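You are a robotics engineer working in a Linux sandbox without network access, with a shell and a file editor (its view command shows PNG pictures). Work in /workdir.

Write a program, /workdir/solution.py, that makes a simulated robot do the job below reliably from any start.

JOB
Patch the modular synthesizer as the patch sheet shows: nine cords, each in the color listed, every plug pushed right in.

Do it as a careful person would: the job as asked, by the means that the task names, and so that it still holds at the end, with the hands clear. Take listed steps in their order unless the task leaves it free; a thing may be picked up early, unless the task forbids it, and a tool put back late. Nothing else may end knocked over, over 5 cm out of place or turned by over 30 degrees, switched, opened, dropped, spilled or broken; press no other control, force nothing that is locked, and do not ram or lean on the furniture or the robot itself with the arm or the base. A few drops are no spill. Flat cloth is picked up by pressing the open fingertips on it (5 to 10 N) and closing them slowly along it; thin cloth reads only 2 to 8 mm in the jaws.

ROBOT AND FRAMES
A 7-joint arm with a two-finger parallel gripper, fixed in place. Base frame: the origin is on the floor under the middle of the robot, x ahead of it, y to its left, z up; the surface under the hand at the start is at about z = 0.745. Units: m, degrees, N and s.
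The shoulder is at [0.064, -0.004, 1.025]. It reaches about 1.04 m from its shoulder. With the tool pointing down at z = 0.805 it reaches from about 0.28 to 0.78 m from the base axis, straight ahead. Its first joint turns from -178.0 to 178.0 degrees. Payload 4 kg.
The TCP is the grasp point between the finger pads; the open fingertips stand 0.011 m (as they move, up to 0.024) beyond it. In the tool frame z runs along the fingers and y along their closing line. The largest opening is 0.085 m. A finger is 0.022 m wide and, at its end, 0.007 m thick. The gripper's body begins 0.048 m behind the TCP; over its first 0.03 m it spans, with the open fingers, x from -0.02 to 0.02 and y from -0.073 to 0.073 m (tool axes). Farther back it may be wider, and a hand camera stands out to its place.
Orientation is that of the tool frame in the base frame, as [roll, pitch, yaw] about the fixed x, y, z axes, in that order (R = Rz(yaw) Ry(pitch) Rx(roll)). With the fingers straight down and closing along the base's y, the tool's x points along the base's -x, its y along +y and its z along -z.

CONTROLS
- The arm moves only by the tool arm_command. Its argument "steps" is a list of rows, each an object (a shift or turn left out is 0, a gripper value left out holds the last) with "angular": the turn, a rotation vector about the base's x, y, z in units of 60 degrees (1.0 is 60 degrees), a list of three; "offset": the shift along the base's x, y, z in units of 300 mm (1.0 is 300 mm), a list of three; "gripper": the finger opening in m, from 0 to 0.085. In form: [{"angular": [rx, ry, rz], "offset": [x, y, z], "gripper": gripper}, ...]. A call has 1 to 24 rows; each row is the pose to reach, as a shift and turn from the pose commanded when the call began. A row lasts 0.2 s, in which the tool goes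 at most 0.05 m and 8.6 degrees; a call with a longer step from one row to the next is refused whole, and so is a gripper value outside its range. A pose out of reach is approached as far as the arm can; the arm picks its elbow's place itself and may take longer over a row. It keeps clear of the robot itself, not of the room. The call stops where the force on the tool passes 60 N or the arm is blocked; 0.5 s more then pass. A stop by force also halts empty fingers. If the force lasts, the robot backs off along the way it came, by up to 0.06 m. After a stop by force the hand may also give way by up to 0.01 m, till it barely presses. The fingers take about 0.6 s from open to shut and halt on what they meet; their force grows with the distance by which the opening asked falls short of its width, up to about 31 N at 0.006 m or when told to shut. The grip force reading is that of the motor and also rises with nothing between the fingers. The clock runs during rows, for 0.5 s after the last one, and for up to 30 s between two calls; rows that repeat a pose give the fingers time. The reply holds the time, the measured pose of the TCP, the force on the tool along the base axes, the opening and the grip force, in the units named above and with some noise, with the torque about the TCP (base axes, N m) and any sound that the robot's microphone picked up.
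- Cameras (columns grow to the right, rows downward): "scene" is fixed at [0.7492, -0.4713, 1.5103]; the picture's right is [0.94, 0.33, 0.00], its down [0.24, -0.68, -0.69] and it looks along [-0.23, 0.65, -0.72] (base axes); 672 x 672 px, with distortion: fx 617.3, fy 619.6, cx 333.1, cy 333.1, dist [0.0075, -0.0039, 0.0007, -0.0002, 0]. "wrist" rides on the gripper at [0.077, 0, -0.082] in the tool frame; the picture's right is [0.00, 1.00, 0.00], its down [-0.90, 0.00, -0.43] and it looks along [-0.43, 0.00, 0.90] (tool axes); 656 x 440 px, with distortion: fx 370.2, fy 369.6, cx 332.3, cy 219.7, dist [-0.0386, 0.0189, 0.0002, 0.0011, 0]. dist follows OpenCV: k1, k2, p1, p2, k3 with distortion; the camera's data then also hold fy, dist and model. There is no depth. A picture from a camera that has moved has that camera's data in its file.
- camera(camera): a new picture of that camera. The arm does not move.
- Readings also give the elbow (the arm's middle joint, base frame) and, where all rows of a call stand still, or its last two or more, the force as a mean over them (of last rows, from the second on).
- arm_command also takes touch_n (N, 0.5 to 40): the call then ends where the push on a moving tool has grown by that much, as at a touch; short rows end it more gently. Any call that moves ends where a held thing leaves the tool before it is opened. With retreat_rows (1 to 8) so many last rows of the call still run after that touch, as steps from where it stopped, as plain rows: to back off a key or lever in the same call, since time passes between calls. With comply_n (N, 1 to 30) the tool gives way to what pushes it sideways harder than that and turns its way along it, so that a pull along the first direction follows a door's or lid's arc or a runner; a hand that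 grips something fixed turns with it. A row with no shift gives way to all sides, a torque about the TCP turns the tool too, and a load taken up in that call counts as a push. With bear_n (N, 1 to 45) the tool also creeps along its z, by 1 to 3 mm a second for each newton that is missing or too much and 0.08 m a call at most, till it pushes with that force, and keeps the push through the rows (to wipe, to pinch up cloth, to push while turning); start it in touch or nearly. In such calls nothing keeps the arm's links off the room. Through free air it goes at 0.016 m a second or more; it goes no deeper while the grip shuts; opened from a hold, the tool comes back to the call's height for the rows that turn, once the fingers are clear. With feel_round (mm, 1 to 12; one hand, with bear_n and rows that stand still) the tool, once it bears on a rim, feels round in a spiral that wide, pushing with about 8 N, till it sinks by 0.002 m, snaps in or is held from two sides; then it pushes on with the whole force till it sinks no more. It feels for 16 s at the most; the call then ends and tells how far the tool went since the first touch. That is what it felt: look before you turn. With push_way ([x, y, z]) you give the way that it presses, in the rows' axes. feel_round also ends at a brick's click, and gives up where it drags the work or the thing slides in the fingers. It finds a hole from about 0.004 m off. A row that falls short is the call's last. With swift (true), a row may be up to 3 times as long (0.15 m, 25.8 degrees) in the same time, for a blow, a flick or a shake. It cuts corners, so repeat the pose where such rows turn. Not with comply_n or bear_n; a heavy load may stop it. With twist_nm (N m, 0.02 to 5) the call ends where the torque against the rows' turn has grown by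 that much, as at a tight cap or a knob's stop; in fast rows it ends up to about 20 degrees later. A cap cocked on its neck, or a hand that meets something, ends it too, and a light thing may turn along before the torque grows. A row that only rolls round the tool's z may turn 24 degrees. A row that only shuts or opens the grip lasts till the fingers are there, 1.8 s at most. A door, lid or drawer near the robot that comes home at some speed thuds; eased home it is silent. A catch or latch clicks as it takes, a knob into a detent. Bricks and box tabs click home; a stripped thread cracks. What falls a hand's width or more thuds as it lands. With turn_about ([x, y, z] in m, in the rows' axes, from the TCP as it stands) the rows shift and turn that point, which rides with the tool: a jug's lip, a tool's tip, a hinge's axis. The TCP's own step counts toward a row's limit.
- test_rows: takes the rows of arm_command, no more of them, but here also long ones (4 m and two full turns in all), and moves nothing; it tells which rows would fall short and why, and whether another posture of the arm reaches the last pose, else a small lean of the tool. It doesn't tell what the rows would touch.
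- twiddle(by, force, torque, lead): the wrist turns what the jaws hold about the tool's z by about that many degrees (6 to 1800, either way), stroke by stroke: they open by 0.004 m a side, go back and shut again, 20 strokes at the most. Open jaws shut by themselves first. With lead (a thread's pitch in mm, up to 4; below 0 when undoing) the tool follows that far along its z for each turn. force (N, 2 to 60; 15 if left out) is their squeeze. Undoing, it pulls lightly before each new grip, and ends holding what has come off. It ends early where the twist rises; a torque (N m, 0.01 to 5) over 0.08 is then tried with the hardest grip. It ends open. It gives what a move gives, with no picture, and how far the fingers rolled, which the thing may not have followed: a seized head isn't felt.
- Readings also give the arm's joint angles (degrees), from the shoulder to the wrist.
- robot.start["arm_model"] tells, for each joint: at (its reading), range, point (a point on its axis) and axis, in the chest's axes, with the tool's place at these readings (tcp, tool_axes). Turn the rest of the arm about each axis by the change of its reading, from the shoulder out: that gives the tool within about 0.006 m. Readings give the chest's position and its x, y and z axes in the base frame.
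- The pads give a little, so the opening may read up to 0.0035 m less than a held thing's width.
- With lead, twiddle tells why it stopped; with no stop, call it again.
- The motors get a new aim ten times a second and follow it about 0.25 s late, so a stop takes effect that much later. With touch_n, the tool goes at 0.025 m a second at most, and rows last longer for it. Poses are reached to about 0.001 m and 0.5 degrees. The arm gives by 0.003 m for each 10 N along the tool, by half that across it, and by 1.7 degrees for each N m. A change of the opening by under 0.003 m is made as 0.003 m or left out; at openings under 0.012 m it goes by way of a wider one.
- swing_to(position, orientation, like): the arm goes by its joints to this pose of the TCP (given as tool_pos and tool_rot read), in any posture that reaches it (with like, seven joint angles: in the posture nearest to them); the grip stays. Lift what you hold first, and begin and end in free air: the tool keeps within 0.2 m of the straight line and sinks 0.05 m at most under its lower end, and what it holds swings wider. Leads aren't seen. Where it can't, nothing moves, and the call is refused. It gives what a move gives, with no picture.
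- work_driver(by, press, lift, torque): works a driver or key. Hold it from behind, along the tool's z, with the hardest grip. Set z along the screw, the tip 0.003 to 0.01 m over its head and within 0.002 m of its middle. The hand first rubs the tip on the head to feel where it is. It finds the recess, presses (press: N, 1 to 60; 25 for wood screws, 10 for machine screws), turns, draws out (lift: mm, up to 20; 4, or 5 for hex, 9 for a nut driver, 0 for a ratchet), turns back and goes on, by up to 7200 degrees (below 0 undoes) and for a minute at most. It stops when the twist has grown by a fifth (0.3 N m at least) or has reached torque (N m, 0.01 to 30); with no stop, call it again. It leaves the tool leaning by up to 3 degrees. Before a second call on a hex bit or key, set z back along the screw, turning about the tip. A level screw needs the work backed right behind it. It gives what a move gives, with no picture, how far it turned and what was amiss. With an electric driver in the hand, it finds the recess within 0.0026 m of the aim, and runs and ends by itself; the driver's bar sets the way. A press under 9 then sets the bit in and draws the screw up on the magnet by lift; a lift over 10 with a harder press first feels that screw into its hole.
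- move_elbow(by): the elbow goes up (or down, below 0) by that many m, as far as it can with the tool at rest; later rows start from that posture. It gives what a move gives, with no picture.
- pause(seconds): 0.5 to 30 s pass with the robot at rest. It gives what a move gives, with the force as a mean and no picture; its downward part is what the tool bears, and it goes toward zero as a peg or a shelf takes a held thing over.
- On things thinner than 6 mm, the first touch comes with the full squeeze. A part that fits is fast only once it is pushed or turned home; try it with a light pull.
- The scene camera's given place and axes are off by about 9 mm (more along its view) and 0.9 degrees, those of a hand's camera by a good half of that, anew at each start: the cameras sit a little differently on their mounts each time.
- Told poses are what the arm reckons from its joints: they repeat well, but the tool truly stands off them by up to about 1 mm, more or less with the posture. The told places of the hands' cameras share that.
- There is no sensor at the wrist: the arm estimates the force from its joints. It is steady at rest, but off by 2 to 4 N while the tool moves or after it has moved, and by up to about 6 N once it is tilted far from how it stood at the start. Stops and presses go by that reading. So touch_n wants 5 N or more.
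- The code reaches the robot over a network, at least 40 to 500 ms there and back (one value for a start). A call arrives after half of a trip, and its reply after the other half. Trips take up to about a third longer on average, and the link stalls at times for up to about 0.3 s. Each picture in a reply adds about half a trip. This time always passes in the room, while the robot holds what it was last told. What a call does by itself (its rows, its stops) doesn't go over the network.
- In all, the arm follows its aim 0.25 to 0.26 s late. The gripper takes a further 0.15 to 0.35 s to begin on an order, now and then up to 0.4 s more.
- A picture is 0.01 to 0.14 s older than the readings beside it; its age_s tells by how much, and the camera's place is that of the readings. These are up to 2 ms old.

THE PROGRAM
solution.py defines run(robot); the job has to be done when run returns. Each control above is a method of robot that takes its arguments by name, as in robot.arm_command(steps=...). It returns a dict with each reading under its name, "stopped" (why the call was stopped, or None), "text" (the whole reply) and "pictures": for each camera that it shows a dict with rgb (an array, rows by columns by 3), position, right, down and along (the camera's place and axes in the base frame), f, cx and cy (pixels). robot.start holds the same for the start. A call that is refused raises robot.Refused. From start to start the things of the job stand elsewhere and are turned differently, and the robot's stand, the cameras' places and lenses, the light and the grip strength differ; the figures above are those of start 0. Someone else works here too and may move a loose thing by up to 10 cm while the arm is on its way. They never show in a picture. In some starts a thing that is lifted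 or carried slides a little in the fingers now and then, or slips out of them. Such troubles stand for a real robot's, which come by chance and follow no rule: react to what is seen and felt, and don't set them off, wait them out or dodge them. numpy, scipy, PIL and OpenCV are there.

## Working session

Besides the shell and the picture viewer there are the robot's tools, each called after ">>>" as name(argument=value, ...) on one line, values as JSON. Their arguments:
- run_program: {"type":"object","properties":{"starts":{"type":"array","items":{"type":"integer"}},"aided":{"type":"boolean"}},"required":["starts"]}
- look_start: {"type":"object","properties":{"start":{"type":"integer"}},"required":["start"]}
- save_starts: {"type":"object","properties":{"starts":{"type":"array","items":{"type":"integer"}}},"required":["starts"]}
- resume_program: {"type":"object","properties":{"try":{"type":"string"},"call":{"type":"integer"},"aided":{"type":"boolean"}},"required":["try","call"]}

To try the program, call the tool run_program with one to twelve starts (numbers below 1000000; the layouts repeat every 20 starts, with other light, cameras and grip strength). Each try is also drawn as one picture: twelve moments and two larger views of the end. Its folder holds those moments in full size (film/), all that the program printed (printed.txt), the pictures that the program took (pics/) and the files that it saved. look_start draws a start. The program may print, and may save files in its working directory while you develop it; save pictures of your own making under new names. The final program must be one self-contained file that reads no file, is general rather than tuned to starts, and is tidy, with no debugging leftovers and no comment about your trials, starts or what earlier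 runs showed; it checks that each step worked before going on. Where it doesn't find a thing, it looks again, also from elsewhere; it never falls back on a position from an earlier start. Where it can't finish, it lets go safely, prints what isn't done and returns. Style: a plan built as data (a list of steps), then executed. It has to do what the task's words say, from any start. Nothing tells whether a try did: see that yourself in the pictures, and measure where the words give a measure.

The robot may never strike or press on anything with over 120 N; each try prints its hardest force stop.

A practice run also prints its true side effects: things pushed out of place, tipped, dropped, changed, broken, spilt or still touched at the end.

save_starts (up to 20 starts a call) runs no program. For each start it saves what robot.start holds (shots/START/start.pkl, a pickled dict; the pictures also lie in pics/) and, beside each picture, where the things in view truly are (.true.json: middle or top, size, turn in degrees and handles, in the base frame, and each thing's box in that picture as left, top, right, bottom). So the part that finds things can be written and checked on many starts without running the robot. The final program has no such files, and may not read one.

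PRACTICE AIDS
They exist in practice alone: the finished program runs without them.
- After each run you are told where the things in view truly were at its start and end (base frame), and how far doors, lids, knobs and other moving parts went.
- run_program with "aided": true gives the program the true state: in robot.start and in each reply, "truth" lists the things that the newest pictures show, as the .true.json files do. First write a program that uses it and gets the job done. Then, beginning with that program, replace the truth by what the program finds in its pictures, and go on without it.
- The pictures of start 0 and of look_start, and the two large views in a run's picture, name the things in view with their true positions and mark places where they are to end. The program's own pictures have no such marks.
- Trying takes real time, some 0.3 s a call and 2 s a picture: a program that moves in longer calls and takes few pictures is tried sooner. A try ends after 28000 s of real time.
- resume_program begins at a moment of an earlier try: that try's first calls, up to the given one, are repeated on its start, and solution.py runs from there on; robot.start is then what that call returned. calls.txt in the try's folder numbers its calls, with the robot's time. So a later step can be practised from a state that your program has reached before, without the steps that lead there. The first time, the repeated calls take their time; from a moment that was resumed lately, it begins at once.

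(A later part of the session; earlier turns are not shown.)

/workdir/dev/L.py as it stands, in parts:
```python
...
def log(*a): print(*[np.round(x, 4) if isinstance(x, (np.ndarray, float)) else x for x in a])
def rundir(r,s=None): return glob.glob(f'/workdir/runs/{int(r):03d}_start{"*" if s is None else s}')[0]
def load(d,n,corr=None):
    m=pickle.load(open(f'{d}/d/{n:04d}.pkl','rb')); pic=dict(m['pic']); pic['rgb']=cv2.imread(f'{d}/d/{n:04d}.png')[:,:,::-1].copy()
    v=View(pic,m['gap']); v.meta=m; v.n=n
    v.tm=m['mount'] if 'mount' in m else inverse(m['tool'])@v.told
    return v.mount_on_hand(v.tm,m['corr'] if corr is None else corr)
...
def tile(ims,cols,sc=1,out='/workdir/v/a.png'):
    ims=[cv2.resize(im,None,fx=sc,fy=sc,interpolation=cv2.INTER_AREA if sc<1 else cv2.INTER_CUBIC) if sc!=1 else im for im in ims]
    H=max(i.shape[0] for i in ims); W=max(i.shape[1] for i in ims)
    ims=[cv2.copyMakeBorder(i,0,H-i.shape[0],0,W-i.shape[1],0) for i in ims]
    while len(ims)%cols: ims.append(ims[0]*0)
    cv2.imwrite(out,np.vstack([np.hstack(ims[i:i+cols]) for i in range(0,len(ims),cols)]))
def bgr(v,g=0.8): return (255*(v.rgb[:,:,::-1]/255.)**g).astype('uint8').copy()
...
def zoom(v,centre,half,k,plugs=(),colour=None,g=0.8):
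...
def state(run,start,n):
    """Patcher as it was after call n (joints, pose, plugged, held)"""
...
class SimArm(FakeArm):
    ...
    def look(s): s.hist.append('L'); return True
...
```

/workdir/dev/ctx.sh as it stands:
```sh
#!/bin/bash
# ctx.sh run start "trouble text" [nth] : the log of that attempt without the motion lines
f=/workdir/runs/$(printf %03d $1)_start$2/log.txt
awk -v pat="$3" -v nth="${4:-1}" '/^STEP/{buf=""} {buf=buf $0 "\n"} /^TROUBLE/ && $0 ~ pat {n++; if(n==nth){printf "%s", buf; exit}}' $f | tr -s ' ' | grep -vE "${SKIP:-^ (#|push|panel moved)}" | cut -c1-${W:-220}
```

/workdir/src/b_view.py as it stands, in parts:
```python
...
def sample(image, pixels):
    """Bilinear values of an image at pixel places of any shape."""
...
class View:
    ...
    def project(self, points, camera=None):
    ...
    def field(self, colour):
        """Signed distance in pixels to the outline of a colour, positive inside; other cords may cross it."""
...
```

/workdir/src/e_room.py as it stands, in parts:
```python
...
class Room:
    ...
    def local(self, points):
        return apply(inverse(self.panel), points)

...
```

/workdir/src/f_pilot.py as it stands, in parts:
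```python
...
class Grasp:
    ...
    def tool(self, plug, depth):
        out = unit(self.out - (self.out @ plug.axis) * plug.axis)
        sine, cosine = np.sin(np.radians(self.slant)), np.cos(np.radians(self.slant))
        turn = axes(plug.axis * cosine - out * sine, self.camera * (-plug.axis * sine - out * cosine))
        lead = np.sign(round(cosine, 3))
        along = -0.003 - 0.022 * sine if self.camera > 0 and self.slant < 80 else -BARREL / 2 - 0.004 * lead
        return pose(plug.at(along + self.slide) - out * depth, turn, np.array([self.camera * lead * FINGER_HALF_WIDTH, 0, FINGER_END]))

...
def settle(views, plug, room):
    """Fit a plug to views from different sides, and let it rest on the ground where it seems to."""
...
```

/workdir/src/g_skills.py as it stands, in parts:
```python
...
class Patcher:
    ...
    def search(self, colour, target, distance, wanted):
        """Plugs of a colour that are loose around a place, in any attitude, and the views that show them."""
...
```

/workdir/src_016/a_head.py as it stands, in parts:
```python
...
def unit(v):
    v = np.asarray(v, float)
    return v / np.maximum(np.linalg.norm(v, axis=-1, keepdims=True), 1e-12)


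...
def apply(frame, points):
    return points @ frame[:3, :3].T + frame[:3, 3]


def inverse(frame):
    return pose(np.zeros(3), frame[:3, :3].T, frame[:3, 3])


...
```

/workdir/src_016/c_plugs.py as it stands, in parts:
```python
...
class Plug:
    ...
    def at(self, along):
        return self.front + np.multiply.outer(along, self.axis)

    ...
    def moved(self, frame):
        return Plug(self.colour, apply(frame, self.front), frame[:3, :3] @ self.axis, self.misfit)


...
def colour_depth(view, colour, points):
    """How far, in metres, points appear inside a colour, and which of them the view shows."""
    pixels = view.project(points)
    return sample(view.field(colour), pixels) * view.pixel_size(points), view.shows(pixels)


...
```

```bash
cd /workdir/dev; cat > t45.py <<'EOF'
from L import *
ims=[]
for s,ns in ((27,(395,398,470,473)),(27,(496,1068,1070,1092)),(24,(85,89,91,94))):
    d=rundir(17,s)
    for n in ns:
        v=load(d,n); im=bgr(v)[110:440,130:530].copy(); cv2.putText(im,f'{s} {n}',(3,16),0,.6,(0,255,0),2); ims.append(im)
tile(ims,4,0.8)
EOF
python3 t45.py; grep -A22 "take \[ 183. -134" ../runs/017_start27/log.txt | tr -s ' ' | cut -c1-150 | grep -v "push" | head -16; grep -B9 "TROUBLE the plug slipped" ../runs/017_start27/log.txt | tr -s ' ' | cut -c1-150
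```

```text
 take [ 183. -134. -43.] [ 0.68 -0.57 -0.47] misfit 0.35 near 0.28 68 1 [ 0.04 -0.47 0.88] 0.0
 #396 rows4 t=374.4 w=553 [0.6171, 0.1628, 0.7806] [-0.3 0. -0. ] F [1.3, -1.8, 0.2] 0.0161 [ 4 54 -18 76 11 51 73]
 #397 rows1 t=375.7 w=555 [0.6179, 0.1626, 0.7804] [ 0.5 -0.2 -0.2] F [1.2, -2.3, 0.0] 0.0088 [ 4 54 -18 76 11 52 73]
 #398 look [ 0.5 -0.2 -0.1] [0.1 0.2 0.3]
 held [-0.0129 -0.0005 0.027 ] [-0.9279 -0.004 0.3728] 0.0088 42.7
 #399 rows3 t=377.2 w=558 [0.6185, 0.1528, 0.8195] [-0.1 -0.1 0.3] F [0.5, -1.6, -1.6] 0.0088 [ 2 50 -19 75 10 56 74]
 paths 56 ok 28 best margin 48.2929
 #400 test every row is in reach
 path 0 0.0 48.2929 13.8759
 #401 rows17 t=381.6 w=566 [0.6456, 0.339, 0.9843] [-0.2 -0. -0. ] F [0.0, -1.2, -2.0] 0.0088 [24 41 -8 61 1 61 14]
 #402 rows13 t=385.4 w=574 [0.6196, 0.3146, 0.8623] [-1. -0.2 0.4] F [0.8, -1.0, -2.1] 0.0088 [ -9 61 -40 120 14 -49 34]
 #403 scene
 #404 rows3 t=386.9 w=578 [0.6203, 0.315, 0.8482] [-0.3 0.2 0.3] F [0.4, 0.2, -0.4] 0.0088 [ -9 63 -39 120 15 -50 34]
 #405 look [-0.4 -0.2 -0.2] [-0.2 0.2 -0.4]
 panel moved [-0.2096 -0.6392 -0.1318] 1 0.9683
 #406 rows3 t=388.5 w=581 [0.6204, 0.3141, 0.8388] [-0.1 -0.4 -0.5] F [0.2, -0.6, -0.6] 0.0088 [ -9 64 -39 119 17 -50 34]
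 push [-1.2 -2.6 1.8] [-0.3 -0.2 -0.2] [ 0.3 1. -1.4] 0.0088
 #449 rows1 t=424.2 w=643 [0.6232, 0.3172, 0.8384] [-0.4 -0.5 -0.1] F [-0.2, -0.7, -2.4] 0.0088 [ -9 64 -39 118 17 -50 34]
 push [-0.4 -1.9 -0.1] [-0.1 -0.6 -0.1] [ 0.4 -0.6 -2.4] 0.0088
 #450 rows1 t=425.1 w=644 [0.6251, 0.3179, 0.8377] [ 1. -0.3 1.2] F [-0.7, -0.7, 0.2] 0.0084 [ -8 65 -38 118 16 -51 35]
 push [ 1. 0.4 -0.6] [1.1 0.8 1.4] [ 0. -1. 0.2] 0.0084
 #451 rows1 t=426.0 w=646 [0.6252, 0.3181, 0.8377] [ 1.2 -0.3 3.1] F [0.0, -0.4, 2.0] 0.0084 [ -8 64 -38 118 16 -50 35]
 push [ 0.8 0.3 -0.8] [1.4 0.9 3.2] [ 0.3 -0.3 2. ] 0.0084
 #452 rows3 t=427.3 w=648 [0.6246, 0.318, 0.8421] [ 0.1 -0.3 -0.4] F [0.1, 0.3, -2.4] 0.0 [ -9 64 -39 118 16 -50 34] stopped in row 3: the held thing 
 #453 rows3 t=428.6 w=650 [0.6245, 0.318, 0.842] [-0.1 -0. -0.1] F [0.2, 0.3, -2.5] 0.0 [ -9 64 -39 118 16 -50 34]
TROUBLE the plug slipped from the fingers 
```

View /workdir/v/a.png

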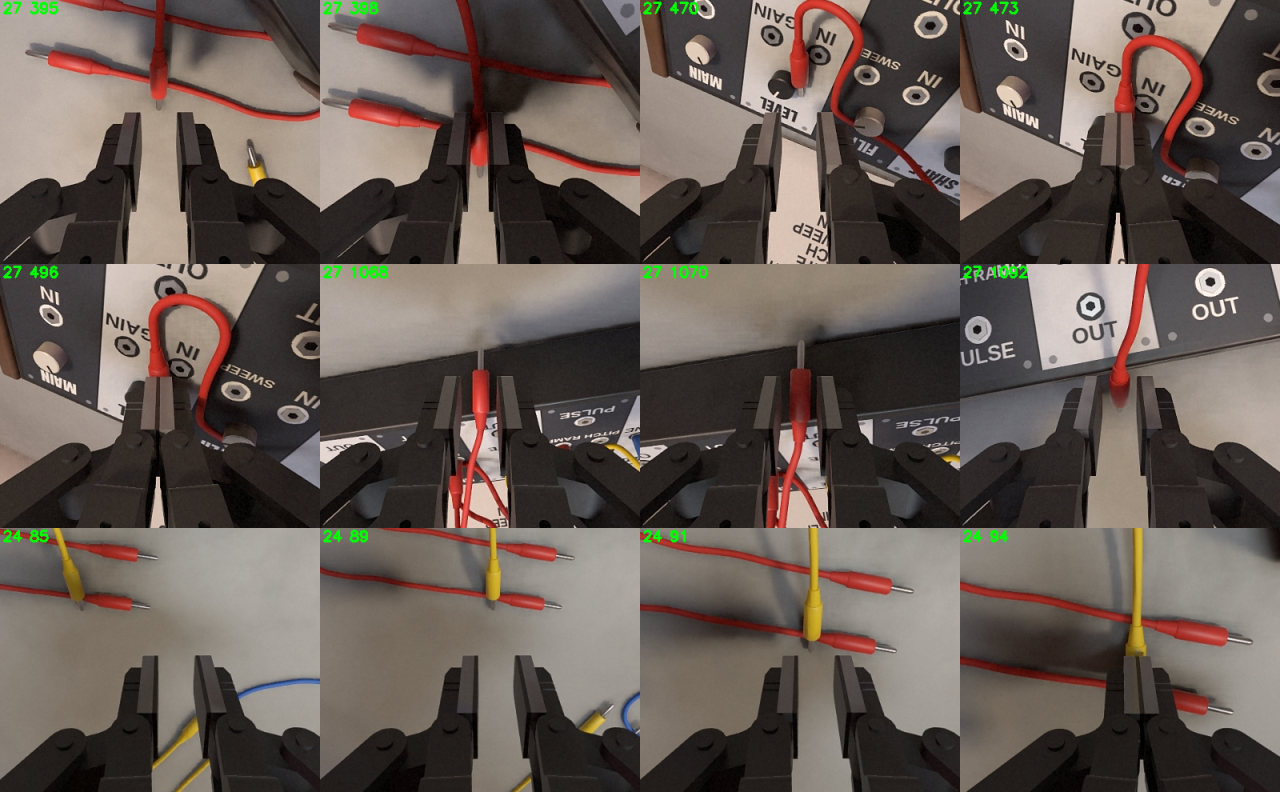

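```bash
cd /workdir/dev; cat > t46.py <<'EOF'
from L import *
ims=[]
for s,col,ns,after,f,a in ((24,'yellow',(85,87,89,91),94,(-317,-102,-42),(-.27,-.79,-.55)),(27,'red',(391,393,395),398,(183,-134,-43),(.68,-.57,-.47)),(27,'red',(466,468,470),473,(126,20,5),(-.15,.97,-.2))):
    d=rundir(17,s); room=state(17,s,ns[0]).room; vs=[load(d,n) for n in ns]
    p=settle(vs,Plug(col,apply(room.panel,np.array(f)/1e3),unit(room.panel[:3,:3]@np.array(a))),room); va=load(d,after)
    h=p.moved(inverse(va.tool)); print(room.local(p.front),'in tool',h.front,h.axis)
    ims+=[zoom(v,p.middle,(50,50),3,[p],col) for v in vs[-3:]+[va]]
tile(ims,4)
EOF
python3 t46.py; grep -h "^  held" ../runs/017*/log.txt | awk '{print $(NF-1)}' | sort | uniq -c | tr '\n' ';'
```

```text
  free fit [85, 87, 89, 91] gaps [ 2.5  5.9 17.8] tilt -29.7 misfit 0.31 spread 48
[-0.3173 -0.1021 -0.0422] in tool [-0.0133 -0.0003  0.0271] [-0.9265  0.0003  0.3763]
  free fit [391, 393, 395] gaps [-0.   3.  14.2] tilt -27.8 misfit 0.35 spread 47
[ 0.1826 -0.1341 -0.0432] in tool [-0.0129 -0.0005  0.027 ] [-0.9283 -0.0042  0.3717]
  free fit [466, 468, 470] gaps [0.7 0.3 4.8] tilt -10.8 misfit 0.22 spread 38
[0.126  0.0196 0.0045] in tool [-0.0081  0.0015  0.0348] [-0.8651 -0.0029  0.5016]
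      1 0.0024;      1 0.0029;      1 0.0088;     62 0.0091;     21 0.0092;     21 0.0093;     22 0.0094;      1 0.0096;
```

View /workdir/v/a.png

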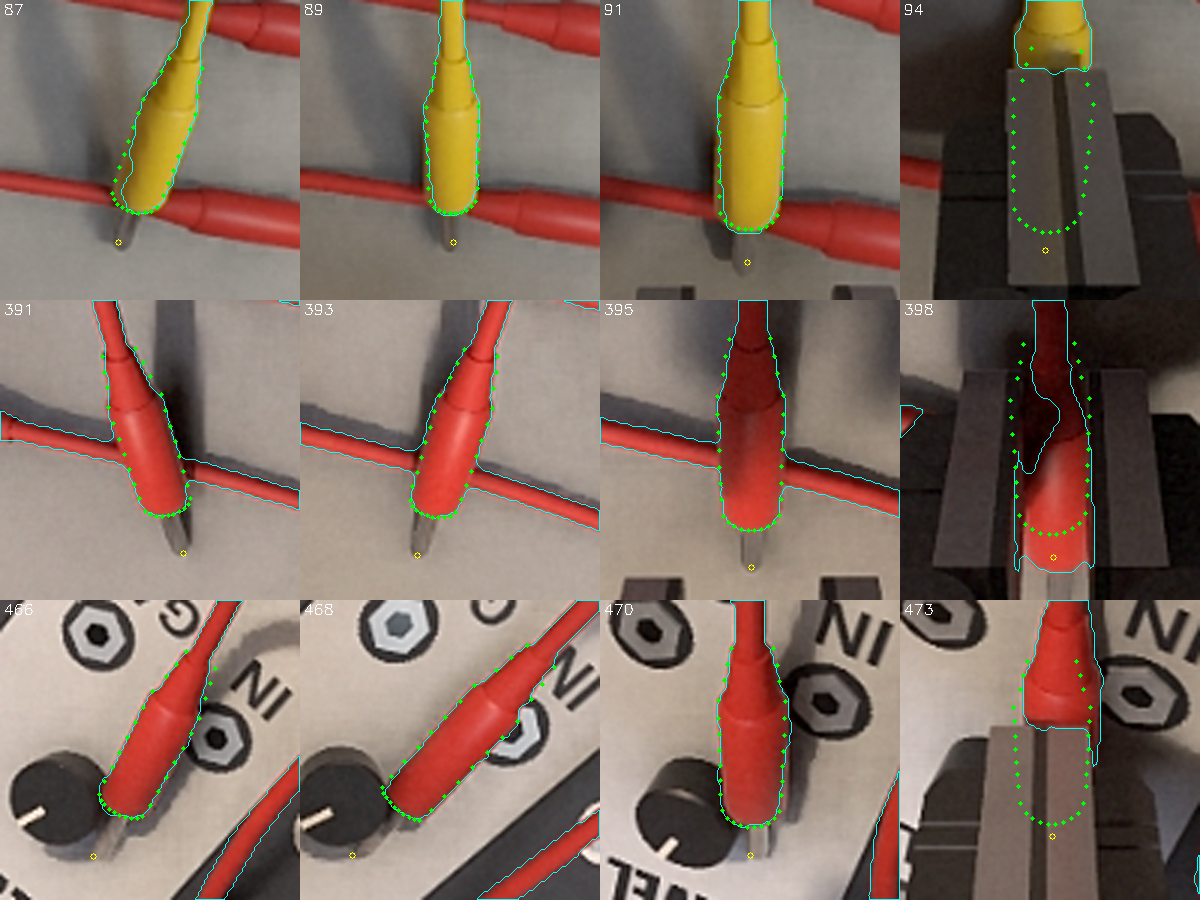

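```bash
cd /workdir/dev; cat > t47.py <<'EOF'
from L import *
import sys
out=[]
for d in sorted(glob.glob('/workdir/runs/01[57]_start*')):
    text=open(d+'/log.txt').read()
    for m in re.finditer(r'#(\d+) look [^\n]*\n  held \[([^\]]*)\] \[([^\]]*)\] (\S+)',text):
        col=re.findall(r'^STEP put a (\w+)',text[:m.start()],re.M)[-1]; f=np.array(m[2].split(),float); a=np.array(m[3].split(),float)
        if a[0]>-0.8 or a[2]<0.15 or float(m[4])<0.007: continue
        v=load(d,int(m[1])); p=Plug(col,f*[1,0,1],unit(a*[1,0,1])).moved(v.tool)
        s=np.arange(-0.02,0.016,0.00025); dep=sample(v.field(col),v.project(p.at(s)))
        k=np.flatnonzero(dep>0); e=s[k[-1]]*1e3 if len(k) else -99
        # first loss of colour after the barrel's middle
        rest=text[m.end():]; r=re.search(r'^(RESULT [^\n]*|TROUBLE[^\n]*)',rest,re.M)
        o=re.search(r'\(([-\d.]+), ([-\d.]+)\)',r[1]) if r else None
        out.append((e,d[-11:],int(m[1]),col,float(m[4]),round(a[2],2),o[0] if o else r[1][:40] if r else ''))
pickle.dump(out,open('/tmp/edge.pkl','wb'))
e=np.array([o[0] for o in out]); print(len(e),np.percentile(e,[1,5,25,50,75,95,99]))
for o in sorted(out)[:10]+sorted(out)[-10:]: print('%.1f'%o[0],*o[1:])
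print('--- not straight in')
for o in sorted(out):
    if o[-1]!='(0, 0)' and 'laid' not in o[-1]: print('%.1f'%o[0],*o[1:])
EOF
python3 t47.py
```

```text
294 [-99.     -18.5875   8.       9.       9.75    11.25    14.5875]
-99.0 015_start12 1192 blue 0.0093 0.37 TROUBLE the free end had to be laid out 
-99.0 015_start12 1246 blue 0.0093 0.37 TROUBLE the free end had to be laid out 
-99.0 017_start24 346 blue 0.0093 0.38 (0, 0)
-99.0 017_start32 445 blue 0.0091 0.38 (0, 0)
-99.0 017_start32 1052 blue 0.0091 0.37 (0, 0)
-20.0 015_start12 1165 blue 0.0093 0.38 TROUBLE the free end had to be laid out 
-20.0 017_start22 384 blue 0.0091 0.37 (0, 0)
-19.5 015_start12 1273 blue 0.0093 0.38 TROUBLE the free end had to be laid out 
-19.5 017_start22 1050 blue 0.0091 0.37 (0, 0)
-19.5 017_start27 910 yellow 0.0091 0.37 (0, 0)
11.8 /015_start7 841 red 0.0092 0.38 (-1.8, 0)
12.0 /015_start3 100 yellow 0.0092 0.37 (0, 0)
12.3 015_start14 906 yellow 0.0092 0.5 (0, 0)
12.5 015_start14 259 yellow 0.0092 0.5 (0, 0)
13.3 015_start14 639 yellow 0.0092 0.5 (0, 0)
13.5 017_start25 1271 blue 0.0092 0.38 TROUBLE the plug slipped from the finger
14.5 /015_start7 2477 red 0.0092 0.5 TROUBLE the panel is not where it was
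15.8 /015_start7 2398 red 0.0096 0.38 TROUBLE the panel is not where it was
15.8 017_start25 609 yellow 0.0092 0.38 (3.6, 0)
15.8 017_start27 398 red 0.0088 0.37 TROUBLE the plug slipped from the finger
--- not straight in
-13.5 /015_start5 1499 yellow 0.0094 0.38 
-11.0 /015_start7 1292 blue 0.0092 0.37 TROUBLE the panel is not where it was
0.3 /015_start2 880 blue 0.0093 0.37 (3.6, 0)
7.3 /015_start2 1004 blue 0.0093 0.38 (1.8, 0)
7.5 017_start20 293 yellow 0.0094 0.38 TROUBLE the plug slipped from the finger
7.8 /015_start7 1327 blue 0.0092 0.38 (-1.8, 0)
7.8 /015_start7 1751 red 0.0092 0.37 TROUBLE the panel is not where it was
8.0 /015_start7 1896 red 0.0092 0.38 TROUBLE the panel is not where it was
8.0 015_start14 579 blue 0.0092 0.37 (1.8, 0)
8.3 /015_start4 269 blue 0.0092 0.37 (1.8, 0)
8.3 /015_start7 1946 red 0.0096 0.38 TROUBLE the panel is not where it was
8.5 /015_start7 931 red 0.0092 0.38 TROUBLE the panel is not where it was
8.5 015_start14 134 yellow 0.0092 0.38 TROUBLE the pin does not find the jack
8.5 017_start24 1162 red 0.0093 0.38 (0.9, 1.6)
8.5 017_start27 1609 blue 0.0091 0.38 (1.8, 0)
8.8 /015_start4 206 red 0.0092 0.38 (1.8, 0)
8.8 /015_start5 699 red 0.0094 0.37 (1.8, 0)
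8.8 015_start12 1337 red 0.0093 0.37 (1.8, 0)
8.8 017_start22 992 blue 0.0091 0.38 (1.8, 0)
8.8 017_start25 1152 blue 0.0092 0.37 (1.8, 0)
8.8 017_start32 273 blue 0.0091 0.38 (-1.8, 0)
9.0 017_start25 821 red 0.0092 0.37 (1.8, 0)
9.3 /015_start7 1018 red 0.0092 0.38 TROUBLE the panel is not where it was
9.3 /015_start7 1801 red 0.0092 0.38 TROUBLE the panel is not where it was
9.3 015_start14 1025 blue 0.0092 0.38 (1.8, 0)
9.3 017_start25 1039 blue 0.0092 0.37 (3.6, 0)
9.5 /015_start0 1431 red 0.0092 0.37 (1.8, 0)
9.5 /015_start2 510 red 0.0093 0.38 (3.6, 0)
9.5 /015_start3 176 red 0.0092 0.37 (1.8, 0)
9.5 /015_start7 2217 red 0.0092 0.38 TROUBLE the panel is not where it was
9.5 017_start20 843 blue 0.0094 0.37 (1.8, 0)
9.5 017_start25 1417 blue 0.0092 0.38 (-1.8, 0)
9.8 /015_start4 1418 red 0.0092 0.38 TROUBLE the pin does not find the jack
9.8 /015_start5 814 yellow 0.0094 0.37 (3.6, 0)
9.8 /015_start7 963 red 0.0092 0.37 TROUBLE the panel is not where it was
9.8 /015_start7 1170 yellow 0.0092 0.37 (1.8, 0)
9.8 /015_start7 1703 red 0.0092 0.38 TROUBLE the panel is not where it was
9.8 017_start27 1012 red 0.0091 0.38 (1.8, 0)
10.0 /015_start2 1344 red 0.0093 0.37 (1.8, 0)
10.0 /015_start4 380 yellow 0.0092 0.37 (1.8, 0)
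10.0 /015_start7 1426 blue 0.0092 0.37 (1.8, 0)
10.0 015_start14 34 yellow 0.0092 0.38 TROUBLE the arm could not carry the plug
10.0 017_start27 965 red 0.0091 0.38 TROUBLE the panel is not where it was 
10.3 /015_start0 486 yellow 0.0092 0.38 (-1.8, 0)
10.3 015_start14 965 yellow 0.0092 0.37 (1.8, 0)
10.3 017_start25 1209 blue 0.0092 0.37 (1.8, 0)
10.5 /015_start5 186 yellow 0.0094 0.38 (3.6, 0)
10.5 /015_start7 144 yellow 0.0092 0.38 TROUBLE there is no place to put the plu
10.5 /015_start7 694 red 0.0092 0.37 TROUBLE the panel is not where it was
10.5 /015_start7 742 red 0.0092 0.38 TROUBLE the panel is not where it was
10.8 /015_start7 1653 red 0.0092 0.37 TROUBLE the panel is not where it was
10.8 017_start25 1502 red 0.0092 0.37 TROUBLE the plug slipped from the finger
11.0 /015_start7 791 red 0.0092 0.38 TROUBLE the panel is not where it was
11.0 017_start25 901 yellow 0.0092 0.37 (1.8, 0)
11.3 /015_start5 1376 red 0.0094 0.38 (1.8, 0)
11.3 /015_start7 2308 red 0.0092 0.38 TROUBLE the panel is not where it was
11.8 /015_start7 841 red 0.0092 0.38 (-1.8, 0)
13.5 017_start25 1271 blue 0.0092 0.38 TROUBLE the plug slipped from the finger
14.5 /015_start7 2477 red 0.0092 0.5 TROUBLE the panel is not where it was
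15.8 /015_start7 2398 red 0.0096 0.38 TROUBLE the panel is not where it was
15.8 017_start25 609 yellow 0.0092 0.38 (3.6, 0)
15.8 017_start27 398 red 0.0088 0.37 TROUBLE the plug slipped from the finger
```

```bash
cd /workdir; for s in 20 25; do grep -B7 "TROUBLE the plug slipped" runs/017_start$s/log.txt | tr -s ' ' | cut -c1-190; done; for t in "could not carry" "laid clear"; do W=260 dev/ctx.sh 17 25 "$t" | grep -v "free fit"; done; grep -B6 "TROUBLE the arm could not carry" runs/017_start25/log.txt | tr -s ' ' | cut -c1-330
```

```text
 push [ 0.1 -3.1 2.3] [ 0. -0.1 0.3] [ 0.2 -0.8 -0.9] 0.009
 #323 rows1 t=312.8 w=456 [0.5576, 0.349, 0.8323] [ 0.5 -0. 0.1] F [0.5, -0.6, -0.2] 0.009 [ 21 57 -11 128 10 -71 11]
 push [ 0.4 -1.1 0.2] [0.4 0.5 0.2] [ 0.8 -0. -0.2] 0.009
 #324 rows1 t=314.1 w=458 [0.5578, 0.349, 0.8321] [ 0.4 -0.6 1.9] F [-0.3, -1.5, 1.9] 0.009 [ 21 57 -11 128 10 -70 10]
 push [ 0.5 -1.1 -0.1] [ 0.7 -0. 1.9] [ 0.9 -1.2 1.9] 0.009
 #325 rows1 t=315.5 w=460 [0.5576, 0.349, 0.8285] [ 0.6 -0.7 0.3] F [0.8, -0.2, 0.6] 0.0 [ 21 57 -11 128 10 -70 11] stopped in row 1: the held thing left the tool; the commanded pose is now 
 push [ 0.4 -1.4 -3.7] [0. 0. 0.] [0.7 0.5 0.6] 0.0
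TROUBLE the plug slipped from the fingers 
 push [ 0.3 -0.6 -0.9] [ 0.9 -0.2 1.1] [ 0.6 -1. 3.9] 0.0092
 #1328 rows1 t=1478.5 w=2332 [0.5447, 0.4097, 0.8303] [ 1.1 -0.3 1.4] F [1.6, -2.3, 4.4] 0.0088 [ 59 60 31 125 12 -73 -27]
 push [ 0.5 0.8 -2.4] [1.2 0.9 1.6] [ 2.8 -0.5 4.4] 0.0088
 #1329 rows1 t=1479.3 w=2334 [0.5446, 0.4096, 0.8302] [1.7 0.1 3.2] F [2.9, -1.2, 7.5] 0.0088 [ 59 61 30 125 12 -73 -27]
 push [ 0.5 0.8 -2.4] [1.5 1.9 3.6] [2.9 1.2 7.5] 0.0088
 #1330 rows1 t=1480.1 w=2337 [0.5414, 0.4082, 0.8243] [-0.8 -0.9 -0.8] F [0.3, -0.9, 2.3] 0.0 [ 59 61 31 125 13 -73 -28] stopped in row 1: the held thing left the tool; the commanded pose is
 push [-0.9 -3.2 -8.7] [0. 0. 0.] [ 0.8 -0.4 2.3] 0.0
TROUBLE the plug slipped from the fingers 
--
 landing [-0.0659 -0.16 -0.0508] 0.0
 #1505 rows24 t=1684.2 w=2694 [0.364, 0.3519, 1.1002] [ 0.5 -0.1 0. ] F [0.1, 1.0, 2.8] 0.0092 [84 9 19 96 30 63 54]
 #1506 rows10 t=1686.7 w=2698 [0.4123, 0.2859, 1.0997] [-0.2 0.1 -0.5] F [0.2, -0.7, 1.4] 0.0092 [ 77 4 22 102 30 56 63]
 #1507 scene
 #1508 rows14 t=1690.2 w=2705 [0.5442, 0.2531, 0.9802] [ 0.7 -0.3 0. ] F [-0.9, -1.6, 2.0] 0.0092 [ 57 21 25 106 18 28 82]
 #1509 rows18 t=1691.9 w=2710 [0.5752, 0.2442, 0.9478] [-59.3 -7.3 86. ] F [0.9, 1.0, 0.6] 0.0 [ 6 24 -17 112 -24 9 102] heard: thud stopped in row 7: the held thing left the tool; the comma
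 #1510 rows3 t=1693.1 w=2711 [0.5753, 0.244, 0.9476] [ 0.1 -0.2 -0.2] F [0.5, 1.0, 1.1] 0.0 [ 6 24 -17 112 -24 9 102]
TROUBLE the plug slipped from the fingers 
STEP put a blue plug into TONE: PITCH 1
 search [1337, 1339, 1341] [-37. 5. 12.][-0.1 -0.5 -0.9]0.28
 sure [[-37.0, 5.0, 12.0]]
UNPLUG STEPS: PITCH 0.0092 0.0177
TROUBLE the arm could not carry the plug all the way 
STEP put a blue plug into TONE: PITCH 2
survey [1367, 1369, 1371, 1373] [('b', -122, -92, False, 0), ('r', -276, -142, True, 0), ('r', -281, -106, True, 0)]
 cord [-0.1217 -0.0916] inf 9.5976
 choices []
survey [1375, 1377, 1379, 1381, 1383, 1385] [('b', -122, -91, False, 0), ('r', -276, -142, True, 0), ('r', -281, -106, True, 0)]
 cord [-0.1218 -0.0915] inf 9.5954
 choices []
 leads 15 5.7735 [-0.019 -0.116 -0.0488] Grasp(out=array([0., 0., 1.]), slant=58, camera=-1, slide=0, cost=np.float64(1.6729517042636872))
 lead moved [0.7088 0.7054 0. ]
 held [0.0034 0.0003 0.0316] [0.8497 0.0012 0.5273] 0.0024 34.7
 clear [[160.0, -140.0], [160.0, -165.0], [-200.0, -165.0], [160.0, -190.0], [-200.0, -190.0], [-160.0, -190.0], [120.0, -190.0], [-160.0, -165.0], [120.0, -165.0], [200.0, -140.0]]
 paths 90 ok 48 best margin 56.8242
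 path 0 0.4 48.3631 5.2916
TROUBLE a cord had to be laid clear first 
 #1357 rows1 t=1515.0 w=2397 [0.4459, 0.4444, 0.8359] [ 0.3 -0.6 0.3] F [-1.2, -2.5, 1.5] 0.0092 [ 52 56 -1 132 -8 -77 0]
 push [ 0.5 -0.4 4.1] [0.8 0.1 0.4] [ 0.9 -2.6 1.5] 0.0092
UNPLUG STEPS: PITCH 0.0092 0.0177
 #1358 look [ 0.3 -0.5 0.3] [ 0.1 -0.4 0. ]
 #1359 rows10 t=1517.6 w=2405 [0.3978, 0.3962, 0.8643] [15.7 15.3 -1.6] F [-1.1, -0.2, 2.2] 0.0092 [ 34 59 -28 145 -12 -92 20] out of reach, approached as far as the arm can: row 9 (row 9: joint 4 at its end (1 is at the shoulder); short by 0.01 m and 0.0 degrees)
 #1360 rows3 t=1518.7 w=2407 [0.398, 0.3961, 0.8644] [ 0.2 -0.1 0.1] F [-1.1, -0.5, 2.6] 0.0092 [ 34 59 -28 145 -12 -92 20]
TROUBLE the arm could not carry the plug all the way 
```

```bash
cd /workdir; sed -n '/#288 /,/TROUBLE the plug slipped/p' runs/017_start20/log.txt | grep -vE "rows1 " | tr -s ' ' | cut -c1-140 | head -42; ls runs/017_start20/d | grep png | awk '$1>"0285" && $1<"0330"' | tr '\n' ' '; cd dev; cat > t48.py <<'EOF'
from L import *
import collections
C=collections.Counter()
for d in sorted(glob.glob('/workdir/runs/01[57]_start*')):
    text=open(d+'/log.txt').read()
    for m in re.finditer(r'^  held \[([^\]]*)\] \[([^\]]*)\] (\S+)',text,re.M):
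        rest=text[m.end():]; r=re.search(r'^(RESULT [^\n]*|TROUBLE[^\n]*)',rest,re.M)
        if not r: continue
        ps=re.findall(r'^   push \[([^\]]*)\] .* (\S+)$',rest[:r.start()],re.M)
        if not ps: continue
        g=[]
        for a,b in ps:
            g.append(float(b))
            if float(a.split()[2])<-7: break
        g=[x for x in g if x>0.004]
        C[(round((float(m[3])-min(g))*1e3,1),r[1][:6] if r[1][0]=='R' else r[1][8:30])]+=1
for k in sorted(C): print(k,C[k])
EOF
python3 t48.py
```

```text
 #288 look [-0.4 -0.8 -0.2] [ 0. -0.2 -0.2]
 free fit [286, 288] gaps [0.3 1.7 9.7] tilt -19.3 misfit 0.24 spread 44
 #289 rows6 t=267.5 w=392 [0.3562, 0.4952, 0.81] [ 0.1 0.3 -0. ] F [0.6, 1.2, -1.6] 0.016 [ 56 50 -3 74 1 57 -67]
 #290 look [ 0.1 0.5 -0.1] [-0.1 0. -0.2]
 free fit [286, 288, 290] gaps [0.2 1.6 9.7] tilt -19.6 misfit 0.27 spread 44
 take [-392. -74. -45.] [-0.71 -0.62 -0.34] misfit 0.27 near 0.29 68 1 [-0.34 0.05 0.94] 0.0
 #291 rows4 t=270.1 w=394 [0.3682, 0.4926, 0.777] [ 0.4 -0.4 -0.2] F [-0.4, 0.6, -0.6] 0.016 [ 55 53 -3 74 1 54 -65]
 #293 look [ 0.1 -0.4 -0. ] [0.1 0. 0.3]
 held [-0.0132 -0.0005 0.0271] [-0.9269 -0.005 0.3752] 0.0094 27.5
 #294 rows3 t=273.8 w=399 [0.3607, 0.4937, 0.8168] [-0.5 0. 0.1] F [1.0, 0.9, -2.8] 0.0094 [ 56 50 -3 74 1 58 -66]
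 paths 56 ok 28 best margin 46.0141
 #295 test every row is in reach
 path 0 0.0 30.1472 16.4623
 #296 rows21 t=280.2 w=410 [0.5821, 0.3712, 0.9827] [ 0.1 0.9 -1.7] F [0.7, 0.0, 0.2] 0.0094 [ 26 37 -16 70 10 56 -1]
 #297 rows13 t=284.2 w=416 [0.5551, 0.3476, 0.8612] [-0.3 0.6 -0.4] F [-0.3, -0.9, 0.1] 0.0094 [ 21 52 -12 130 9 -67 10]
 #298 scene
 #299 rows3 t=287.1 w=421 [0.5554, 0.348, 0.8483] [-0. 1. 0.7] F [-1.1, -1.1, 0.8] 0.0094 [ 21 54 -11 129 10 -69 10]
 #300 look [-0.7 0.4 0.6] [-0. -0. -0.1]
 panel moved [-0.6188 0.1861 0.1482] 1 0.9565
 #301 rows3 t=289.3 w=424 [0.5553, 0.348, 0.839] [-0.2 0.2 0.2] F [-1.3, 0.5, -0.1] 0.0094 [ 21 56 -11 129 10 -70 10]
 #302 look [-0.1 0. 0. ] [-0. -0. -0.1]
 panel moved [-0.5597 0.1187 0.0654] 1 0.9789
 push [-0. -0.1 5.1] [ 0. -0.1 0. ] [-0.5 -0.7 0.3] 0.0094
 push [ 1.2 -0.2 3.1] [ 1.3 -0.2 0. ] [ 0.2 -1.3 0.5] 0.0094
 push [-0.1 -0.1 0.9] [ 0.5 -0.2 -0.2] [ 0.3 -0.8 0.6] 0.0094
 push [-0. 0.2 0.5] [0.5 0.1 1.4] [-0.2 -1.6 3.9] 0.0094
 push [0.3 1.2 0.3] [0.9 1.1 3.2] [-0. -0.8 5.5] 0.0094
 #308 rows2 t=296.8 w=434 [0.5556, 0.3477, 0.8351] [ 0.1 -0.2 -1.1] F [-0.4, -0.6, -1.1] 0.0094 [ 21 56 -11 129 10 -70 10]
 #309 look [-0.2 -0.3 -0.6] [-0.1 0.1 -0.1]
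 push [ 0.3 -1.2 2.3] [ 0.3 -0.4 0.3] [ 0.4 -1.4 -1.3] 0.0094
 push [ 0.4 -0.1 0.5] [0.6 0.2 0.5] [-0.5 -1.7 -0.2] 0.0094
 push [0.4 0.2 0.5] [0.7 0.4 2.5] [-0.8 -2.5 2.9] 0.0094
 push [0.4 0.3 0.5] [1. 1.3 4.5] [-0.2 -1.3 6. ] 0.0094
 #314 rows3 t=303.4 w=443 [0.557, 0.3488, 0.8357] [-0.1 -0.4 -0.5] F [-0.4, -0.3, -2.1] 0.0094 [ 21 56 -11 128 10 -70 10]
 #315 look [ 0.4 0.1 -0.3] [-0. 0. -0.1]
 push [0.2 2.5 2.2] [0.3 0.7 0.2] [ 0.6 -0.8 -1.2] 0.0094
 push [-0. 1. 0.3] [0.1 0.3 0.3] [0.4 1.1 0.9] 0.0094
 push [-0. 1.2 0.2] [0.2 1. 2.2] [0.5 0.3 4.1] 0.0094
 push [0.1 1.3 0.2] [0.4 2.3 4.2] [-0.1 2.5 5.8] 0.009
 #320 rows3 t=310.0 w=452 [0.5544, 0.3468, 0.836] [ 0.5 0.4 -0.3] F [0.4, -2.0, -1.8] 0.009 [ 21 56 -11 129 10 -70 10]
 #321 look [ 0.2 0.2 -0.1] [-0.2 0.2 0. ]
 push [ 0.1 -3.1 2.3] [ 0. -0.1 0.3] [ 0.2 -0.8 -0.9] 0.009
0286.png 0288.png 0290.png 0293.png 0298s.png 0300.png 0302.png 0309.png 0315.png 0321.png 0326s.png (0.0, 'RESULT') 242
(0.0, 'the pin does not find ') 2
(0.4, 'RESULT') 2
(0.4, 'the plug slipped from ') 3
```

```bash
cd /workdir/dev; cat > t45.py <<'EOF'
from L import *
import sys
# t45.py run start:n ...   close-up between the fingers
ims=[]
for k in sys.argv[2:]:
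    s,n=map(int,k.split(':')); v=load(rundir(sys.argv[1],s),n); im=cv2.resize(bgr(v,0.65)[215:365,265:400],None,fx=2.3,fy=2.3,interpolation=cv2.INTER_CUBIC); cv2.putText(im,f'{s} {n}',(3,16),0,.6,(0,255,0),2); ims.append(im)
tile(ims,4)
EOF
grep -B42 "RESULT LEVEL: OUT NO SNAP" ../runs/017_start32/log.txt | grep -E "look|push|held" | tr -s ' ' | cut -c1-100;  python3 t45.py 17 20:293 20:302 20:309 20:321 $(grep -B75 "RESULT LEVEL: OUT NO SNAP" ../runs/017_start32/log.txt | grep -E "look" | tail -4 | sed 's/ *#\([0-9]*\).*/32:\1/')
```

```text
 #1118 look [-0.3 -1.1 -0.6] [ 0.2 -0.1 0.2]
 push [ 0.4 -0.5 5. ] [ 0.2 -0.2 0.6] [ 0.3 -3.9 -1.5] 0.0091
 push [0.7 0.3 2.4] [ 0.6 0.4 -0. ] [ 1.7 -4.3 -1.1] 0.0091
 push [-0.6 0.2 0.9] [-0.4 0.4 0.5] [-0.3 -4.1 -0.3] 0.0091
 push [-0.4 0.3 -1.1] [-0.4 0.6 0.5] [-0.4 -3.4 -1.5] 0.0091
 push [ 0.8 0.1 -3.2] [0.6 0.5 0.3] [ 1.3 -3.3 -2. ] 0.0091
 push [ 0.4 -0.6 -5.1] [ 0.6 -0.2 0.5] [ 2.8 -3.5 -1.4] 0.0091
 push [-0.8 0.1 -7.1] [-0.4 0.3 0.5] [ 1.4 -3.6 -0.9] 0.0091
 push [ 0.6 -0.6 -2.2] [ 0.2 -0.3 0.3] [ 1.8 -3.5 -1.2] 0.0091
 push [ 0.4 -0.3 -2.9] [ 0.2 -0.3 1.6] [ 1.4 -4.3 -0.4] 0.0091
 push [ 0.2 -0.2 -3. ] [ 0.5 -0.1 3.5] [ 0.7 -5.7 2.5] 0.0091
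 push [ 0.8 0.1 -4.1] [1.4 0.5 4.4] [ 1.6 -4.8 3.5] 0.0091
 push [ 0.8 1. -5.1] [2.1 1.6 5.4] [ 1.9 -1.8 4.8] 0.0091
 push [ 0.4 0.1 -7.2] [2.3 1.5 5.2] [ 1.6 -0.2 5.7] 0.0091
 push [ 0.4 -0.1 -7.2] [2.8 1.6 7.2] [ 3. -0.8 9.1] 0.0091
 push [ 0.4 -0.1 -7.2] [3.2 1.9 9.3] [ 2.9 -1.1 12.3] 0.0091
 push [-0.4 -0.7 -7.4] [ 2.5 1.3 11.1] [ 1.9 -5.3 16.1] 0.0091
 push [-0.7 -0.5 -7.3] [ 2.2 1.5 13.1] [ 1.4 -4.5 17.1] 0.0091
 push [-0.7 -0.5 -7.4] [ 2.1 1.5 15.1] [ 0.4 -3.6 19.6] 0.0091
```

View /workdir/v/a.png

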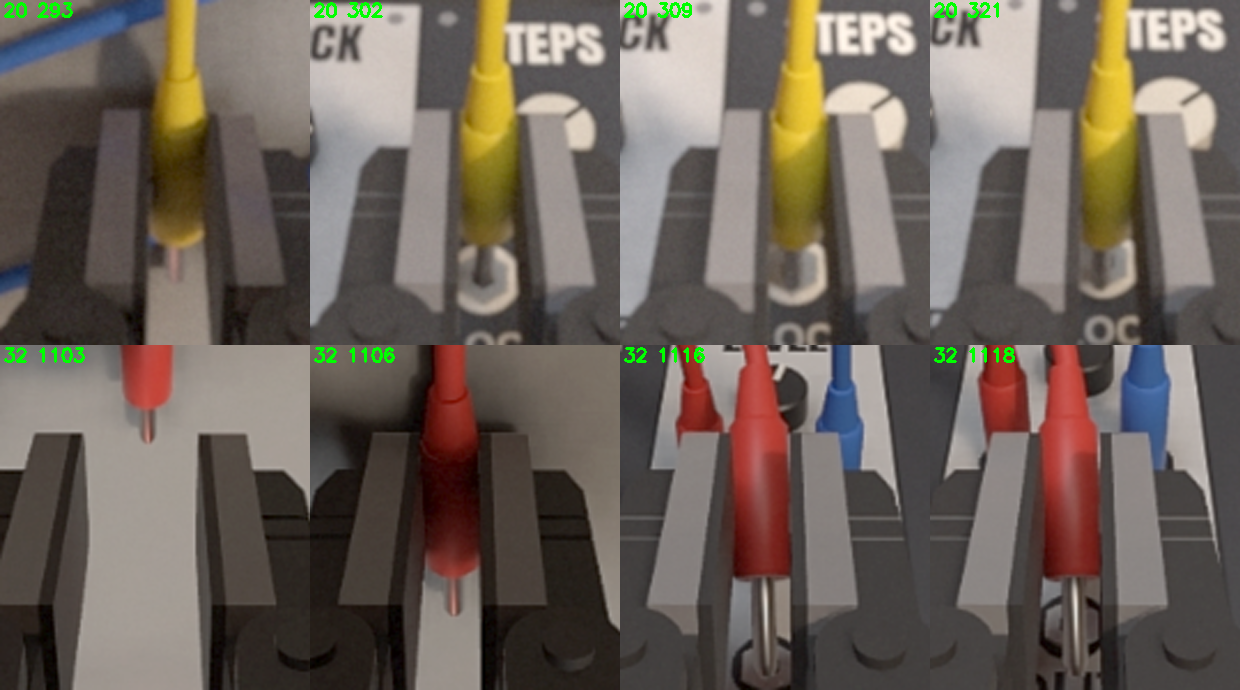

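```bash
cd /workdir/dev; cat > t49.py <<'EOF'
from L import *
out=[]
for d in sorted(glob.glob('/workdir/runs/01[57]_start*')):
    text=open(d+'/log.txt').read()
    for m in re.finditer(r'^  held \[([^\]]*)\] \[([^\]]*)\] (\S+)',text,re.M):
        col=re.findall(r'^STEP put a (\w+)',text[:m.start()],re.M)[-1]; f=np.array(m[1].split(),float); a=np.array(m[2].split(),float)
        rest=text[m.end():]; r=re.search(r'^(RESULT [^\n]*|TROUBLE[^\n]*)',rest,re.M)
        if not r: continue
        k=re.search(r'#(\d+) look[^\n]*\n  panel moved',rest[:r.start()])
        if not k or 'panel is not' in r[1]: continue
        v=load(d,int(k[1])); p=Plug(col,f*[1,0,1],unit(a*[1,0,1])).moved(v.tool)
        s=np.arange(-0.045,0.02,0.00025); dep=colour_depth(v,col,p.at(s))[0]
        mid=np.argmin(abs(s+0.016))
        fr=s[np.flatnonzero(dep>0)[-1]] if (dep>0).any() else -.099
        lat=np.max([colour_depth(v,col,p.at(s)+v.tool[:3,1]*y)[0] for y in (-.001,-.0005,0,.0005,.001)],0)
        thin=np.flatnonzero((lat<0.003)&(s<-0.02)); re_=s[thin[-1]] if len(thin) else -.099
        o=re.search(r'\(([-\d.]+), ([-\d.]+)\)',r[1]); bad='NOTSTAND' if re.search(r'^(STEP|TROUBLE the plug does not)',rest[r.end():]+'\nSTEP',re.M)[1]!='STEP' else ''
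        out.append((fr*1e3,re_*1e3,d[-11:],int(k[1]),col,round(a[2],2),(o[0] if o else r[1][8:34])+bad))
pickle.dump(out,open('/tmp/edge.pkl','wb'))
for a2 in (0.24,0.37,0.5):
    e=np.array([o[:2] for o in out if abs(o[5]-a2)<0.03]); print(a2,len(e),np.percentile(e[:,0],[2,5,25,50,75,95,98]),np.percentile(e[:,1],[2,5,25,50,75,95,98]))
out=[o for o in out if abs(o[5]-0.37)<0.03]
for o in sorted(out,key=lambda o:o[1]):
    if o[-1] not in('(0, 0)','(1.8, 0)') or o[1]<-34 or o[0]>12 : print('%.1f %.1f'%o[:2],*o[2:])
EOF
python3 t49.py
```

```text
0.24 17 [-0.43  3.05  5.5   5.75  6.5   9.55 15.67] [-32.31 -30.15 -27.5  -26.75 -26.   -24.55 -24.07]
0.37 228 [-1.75   -0.1625  6.9375  7.75    8.75   11.1625 14.115 ] [-32.865  -30.9125 -28.75   -27.5    -26.25   -24.75   -24.5   ]
0.5 4 [ 8.62   8.8   10.    10.625 10.75  10.75  10.75 ] [-30.16  -30.025 -29.125 -28.25  -27.625 -27.325 -27.28 ]
7.8 -44.8 /015_start7 1104 yellow 0.38 (0, 0)
9.0 -39.0 015_start14 1262 red 0.38 (0, 0)
8.0 -35.2 017_start24 711 yellow 0.38 (0, 0)
7.8 -34.2 /015_start5 1334 blue 0.38 (0, 0)
14.0 -32.5 017_start25 1279 blue 0.38 the plug slipped from the 
8.0 -32.0 /015_start0 498 yellow 0.38 (-1.8, 0)
9.0 -31.2 017_start20 300 yellow 0.38 the plug slipped from the 
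7.8 -30.2 017_start24 1169 red 0.38 (0.9, 1.6)
14.3 -30.0 /015_start4 1429 red 0.38 the pin does not find the 
8.8 -29.2 015_start14 142 yellow 0.38 the pin does not find the 
19.8 -29.2 /015_start3 1038 blue 0.38 (0, 0)
19.8 -29.0 017_start20 1407 blue 0.38 (0, 0)
12.5 -28.7 /015_start5 194 yellow 0.38 (3.6, 0)
-5.7 -27.7 017_start25 1448 blue 0.38 (-1.8, 0)
6.5 -27.2 017_start32 373 blue 0.38 (-1.8, 0)
11.0 -26.5 017_start25 1050 blue 0.37 (3.6, 0)
8.8 -26.0 /015_start7 1335 blue 0.38 (-1.8, 0)
18.8 -26.0 017_start27 405 red 0.37 the plug slipped from the 
5.8 -25.7 /015_start2 888 blue 0.37 (3.6, 0)
12.8 -25.7 /015_start3 187 red 0.37 (1.8, 0)
12.3 -25.2 /015_start2 521 red 0.38 (3.6, 0)
6.5 -25.2 /015_start5 825 yellow 0.37 (3.6, 0)
10.3 -25.0 /015_start7 852 red 0.38 (-1.8, 0)
18.0 -24.5 017_start25 617 yellow 0.38 (3.6, 0)
```

```bash
cd /workdir; grep -h -B4 -A8 "^RESULT .*NO SNAP" runs/01[457]*/log.txt | grep -E "push|^RESULT |relief" | tr -s ' ' | awk '/push/{p=$0} /^RESULT /{r=$0; q=p} /relief/{if(r!=""){print q,"|",r,"|",$0; r=""}}' | sed 's/\[ /[/g' | awk '{print $4,$11,$(NF-7),$(NF-3),$NF}' | tr '\n' ';'; echo; for n in 1 2 3; do W=230 dev/ctx.sh 17 22 "laid clear" $n | grep -vE "free fit|survey|clear \["; done
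```

```text
-5.9] 0.0092 0) None 0.002;-2.5] ] 0) 0.002 0.0059;-2.9] 0.0092 0) None 0.0056;-3.4] 0.0092 0) None 0.0056;-2.5] 0.0092 0) None 0.0059;-5.8] 0.0092 0) None 0.0052;-6. 20.3] 0) None 0.0052;-2.8] 0.0092 0) None 0.0059;-7.8] 0.0092 0) None 0.0052;-4.4] 0.0092 0) 0.0015 0.0056;-3. 19.3] 0) None 0.0064;-9.4] 0.0 0) 0.0017 0.0068;-2.7] 0.0092 0) 0.0004 0.0064;-2.9] 0.0093 0) None 0.0063;-2.3] 0.0093 0) None 0.006;-3. 22.7] 0) None 0.0063;-1.9] 0.0093 0) None 0.0063;-2.1] 0.0093 0) None 0.0063;-2.9] 0.0092 0) None 0.0064;-2.6] 22.4] 0) None 0.0064;-3. 22.1] 0) None 0.0067;-2. 4.5 0) None 0.0064;-2.5] 20.3] 0) None 0.0067;-2.9] 20.4] 0) None 0.0064;-8.1] ] 0) None 0.0067;-4.1] 0.0093 0) None 0.0061;-3.2] 20.3] 0) None 0.0064;-8.8] 0.0092 0) None 0.0059;-2.8] 0.0092 0) 0.0008 0.0067;-8.3] 0.0092 0) None 0.0063;-6.2] 0.0092 0) None 0.0056;-6.6] 0.0092 0) None 0.0063;-3.3] 0.0094 0) None 0.0059;-3.9] 22.2] 0) 0.0017 0.0059;-4.5] 0.0092 0) None 0.0063;-3.6] 0.0092 0) 0.0012 0.0067;-3.6] 0.0091 0) None 0.0064;-2.6] 0.0091 0) None 0.0067;-8. 15. 0) None 0.0064;-3.8] 0.0092 0) None 0.006;-2.4] 0.0092 0) None 0.0064;-0.6] 0.0092 0) -0.0053 0.0072;-2.8] 0.0092 0) None 0.006;-1.4] 0.0092 0) 0.0016 0.0068;-3. 17.8] 0) None 0.0066;-2.9] 0.0091 0) None 0.0063;-3.3] 21.9] 0) None 0.0063;-9.6] 0.0091 0) None 0.0073;-7.4] 0.0091 0) None 0.0;
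STEP put a yellow plug into CLOCK: BAR 0
 swings 8.0 2
 cord [ 0.2939 -0.1677] 8.0 3.3029
 cord [ 0.2953 -0.1315] 10.1 3.2978
 choices [11.3, 13.4]
 take [ 282. -167. -46.] [-1. 0.03 -0. ] misfit 0.29 near 0.23 90 1 [-0. 0. 1.] 8.0
 held [-0.0116 -0.0006 0.0204] [-1. 0.0068 0.0024] 0.0091 24.8
 paths 60 ok 30 best margin 31.9101
 path 0 0.4 31.9101 12.117
TROUBLE a cord had to be laid clear first 
STEP put a yellow plug into CLOCK: BAR 1
 cord [ 0.2458 -0.0966] 0.0 2.4206
 cord [ 0.188 -0.1859] 0.0 2.4191
 choices [2.4, 2.4]
 take [ 176. -183. -46.] [-0.99 0.17 -0. ] misfit 0.24 near 0.19 68 1 [ 0. -0. 1.] 0.0
 held [-0.0129 -0.0001 0.0297] [-0.9274 -0.0048 0.3741] 0.0091 24.7
 paths 168 ok 0 best margin -5.0389
 paths 168 ok 0 best margin -5.0743
 paths 168 ok 2 best margin 7.1733
 paths 168 ok 4 best margin 6.6113
 paths 168 ok 0 best margin -5.0335
 paths 168 ok 0 best margin -5.0493
 paths 168 ok 0 best margin -5.112
 paths 60 ok 30 best margin 26.7619
 path 0 0.4 26.7619 9.337
TROUBLE a cord had to be laid clear first 
STEP put a yellow plug into CLOCK: BAR 2
 cord [-0.0132 -0.1443] 0.0 1.0826
 cord [ 0.2282 -0.0868] inf 1.0846
 choices [1.1]
 take [ -26. -142. -46.] [-0.96 0.24 -0.14] misfit 0.27 near 0.37 68 1 [-0.09 0.11 0.99] 0.0
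 held [-0.0133 -0.0003 0.0277] [-0.9267 0.0015 0.3757] 0.0091 24.7
 paths 168 ok 9 best margin 21.5157
 paths 168 ok 6 best margin 21.9256
 paths 168 ok 12 best margin 21.214
 paths 168 ok 13 best margin 21.0053
 paths 168 ok 0 best margin 1.4328
 paths 168 ok 0 best margin 0.7603
 paths 168 ok 0 best margin -1.0391
 paths 60 ok 30 best margin 52.224
 path 0 0.4 52.224 2.5212
TROUBLE a cord had to be laid clear first 
```

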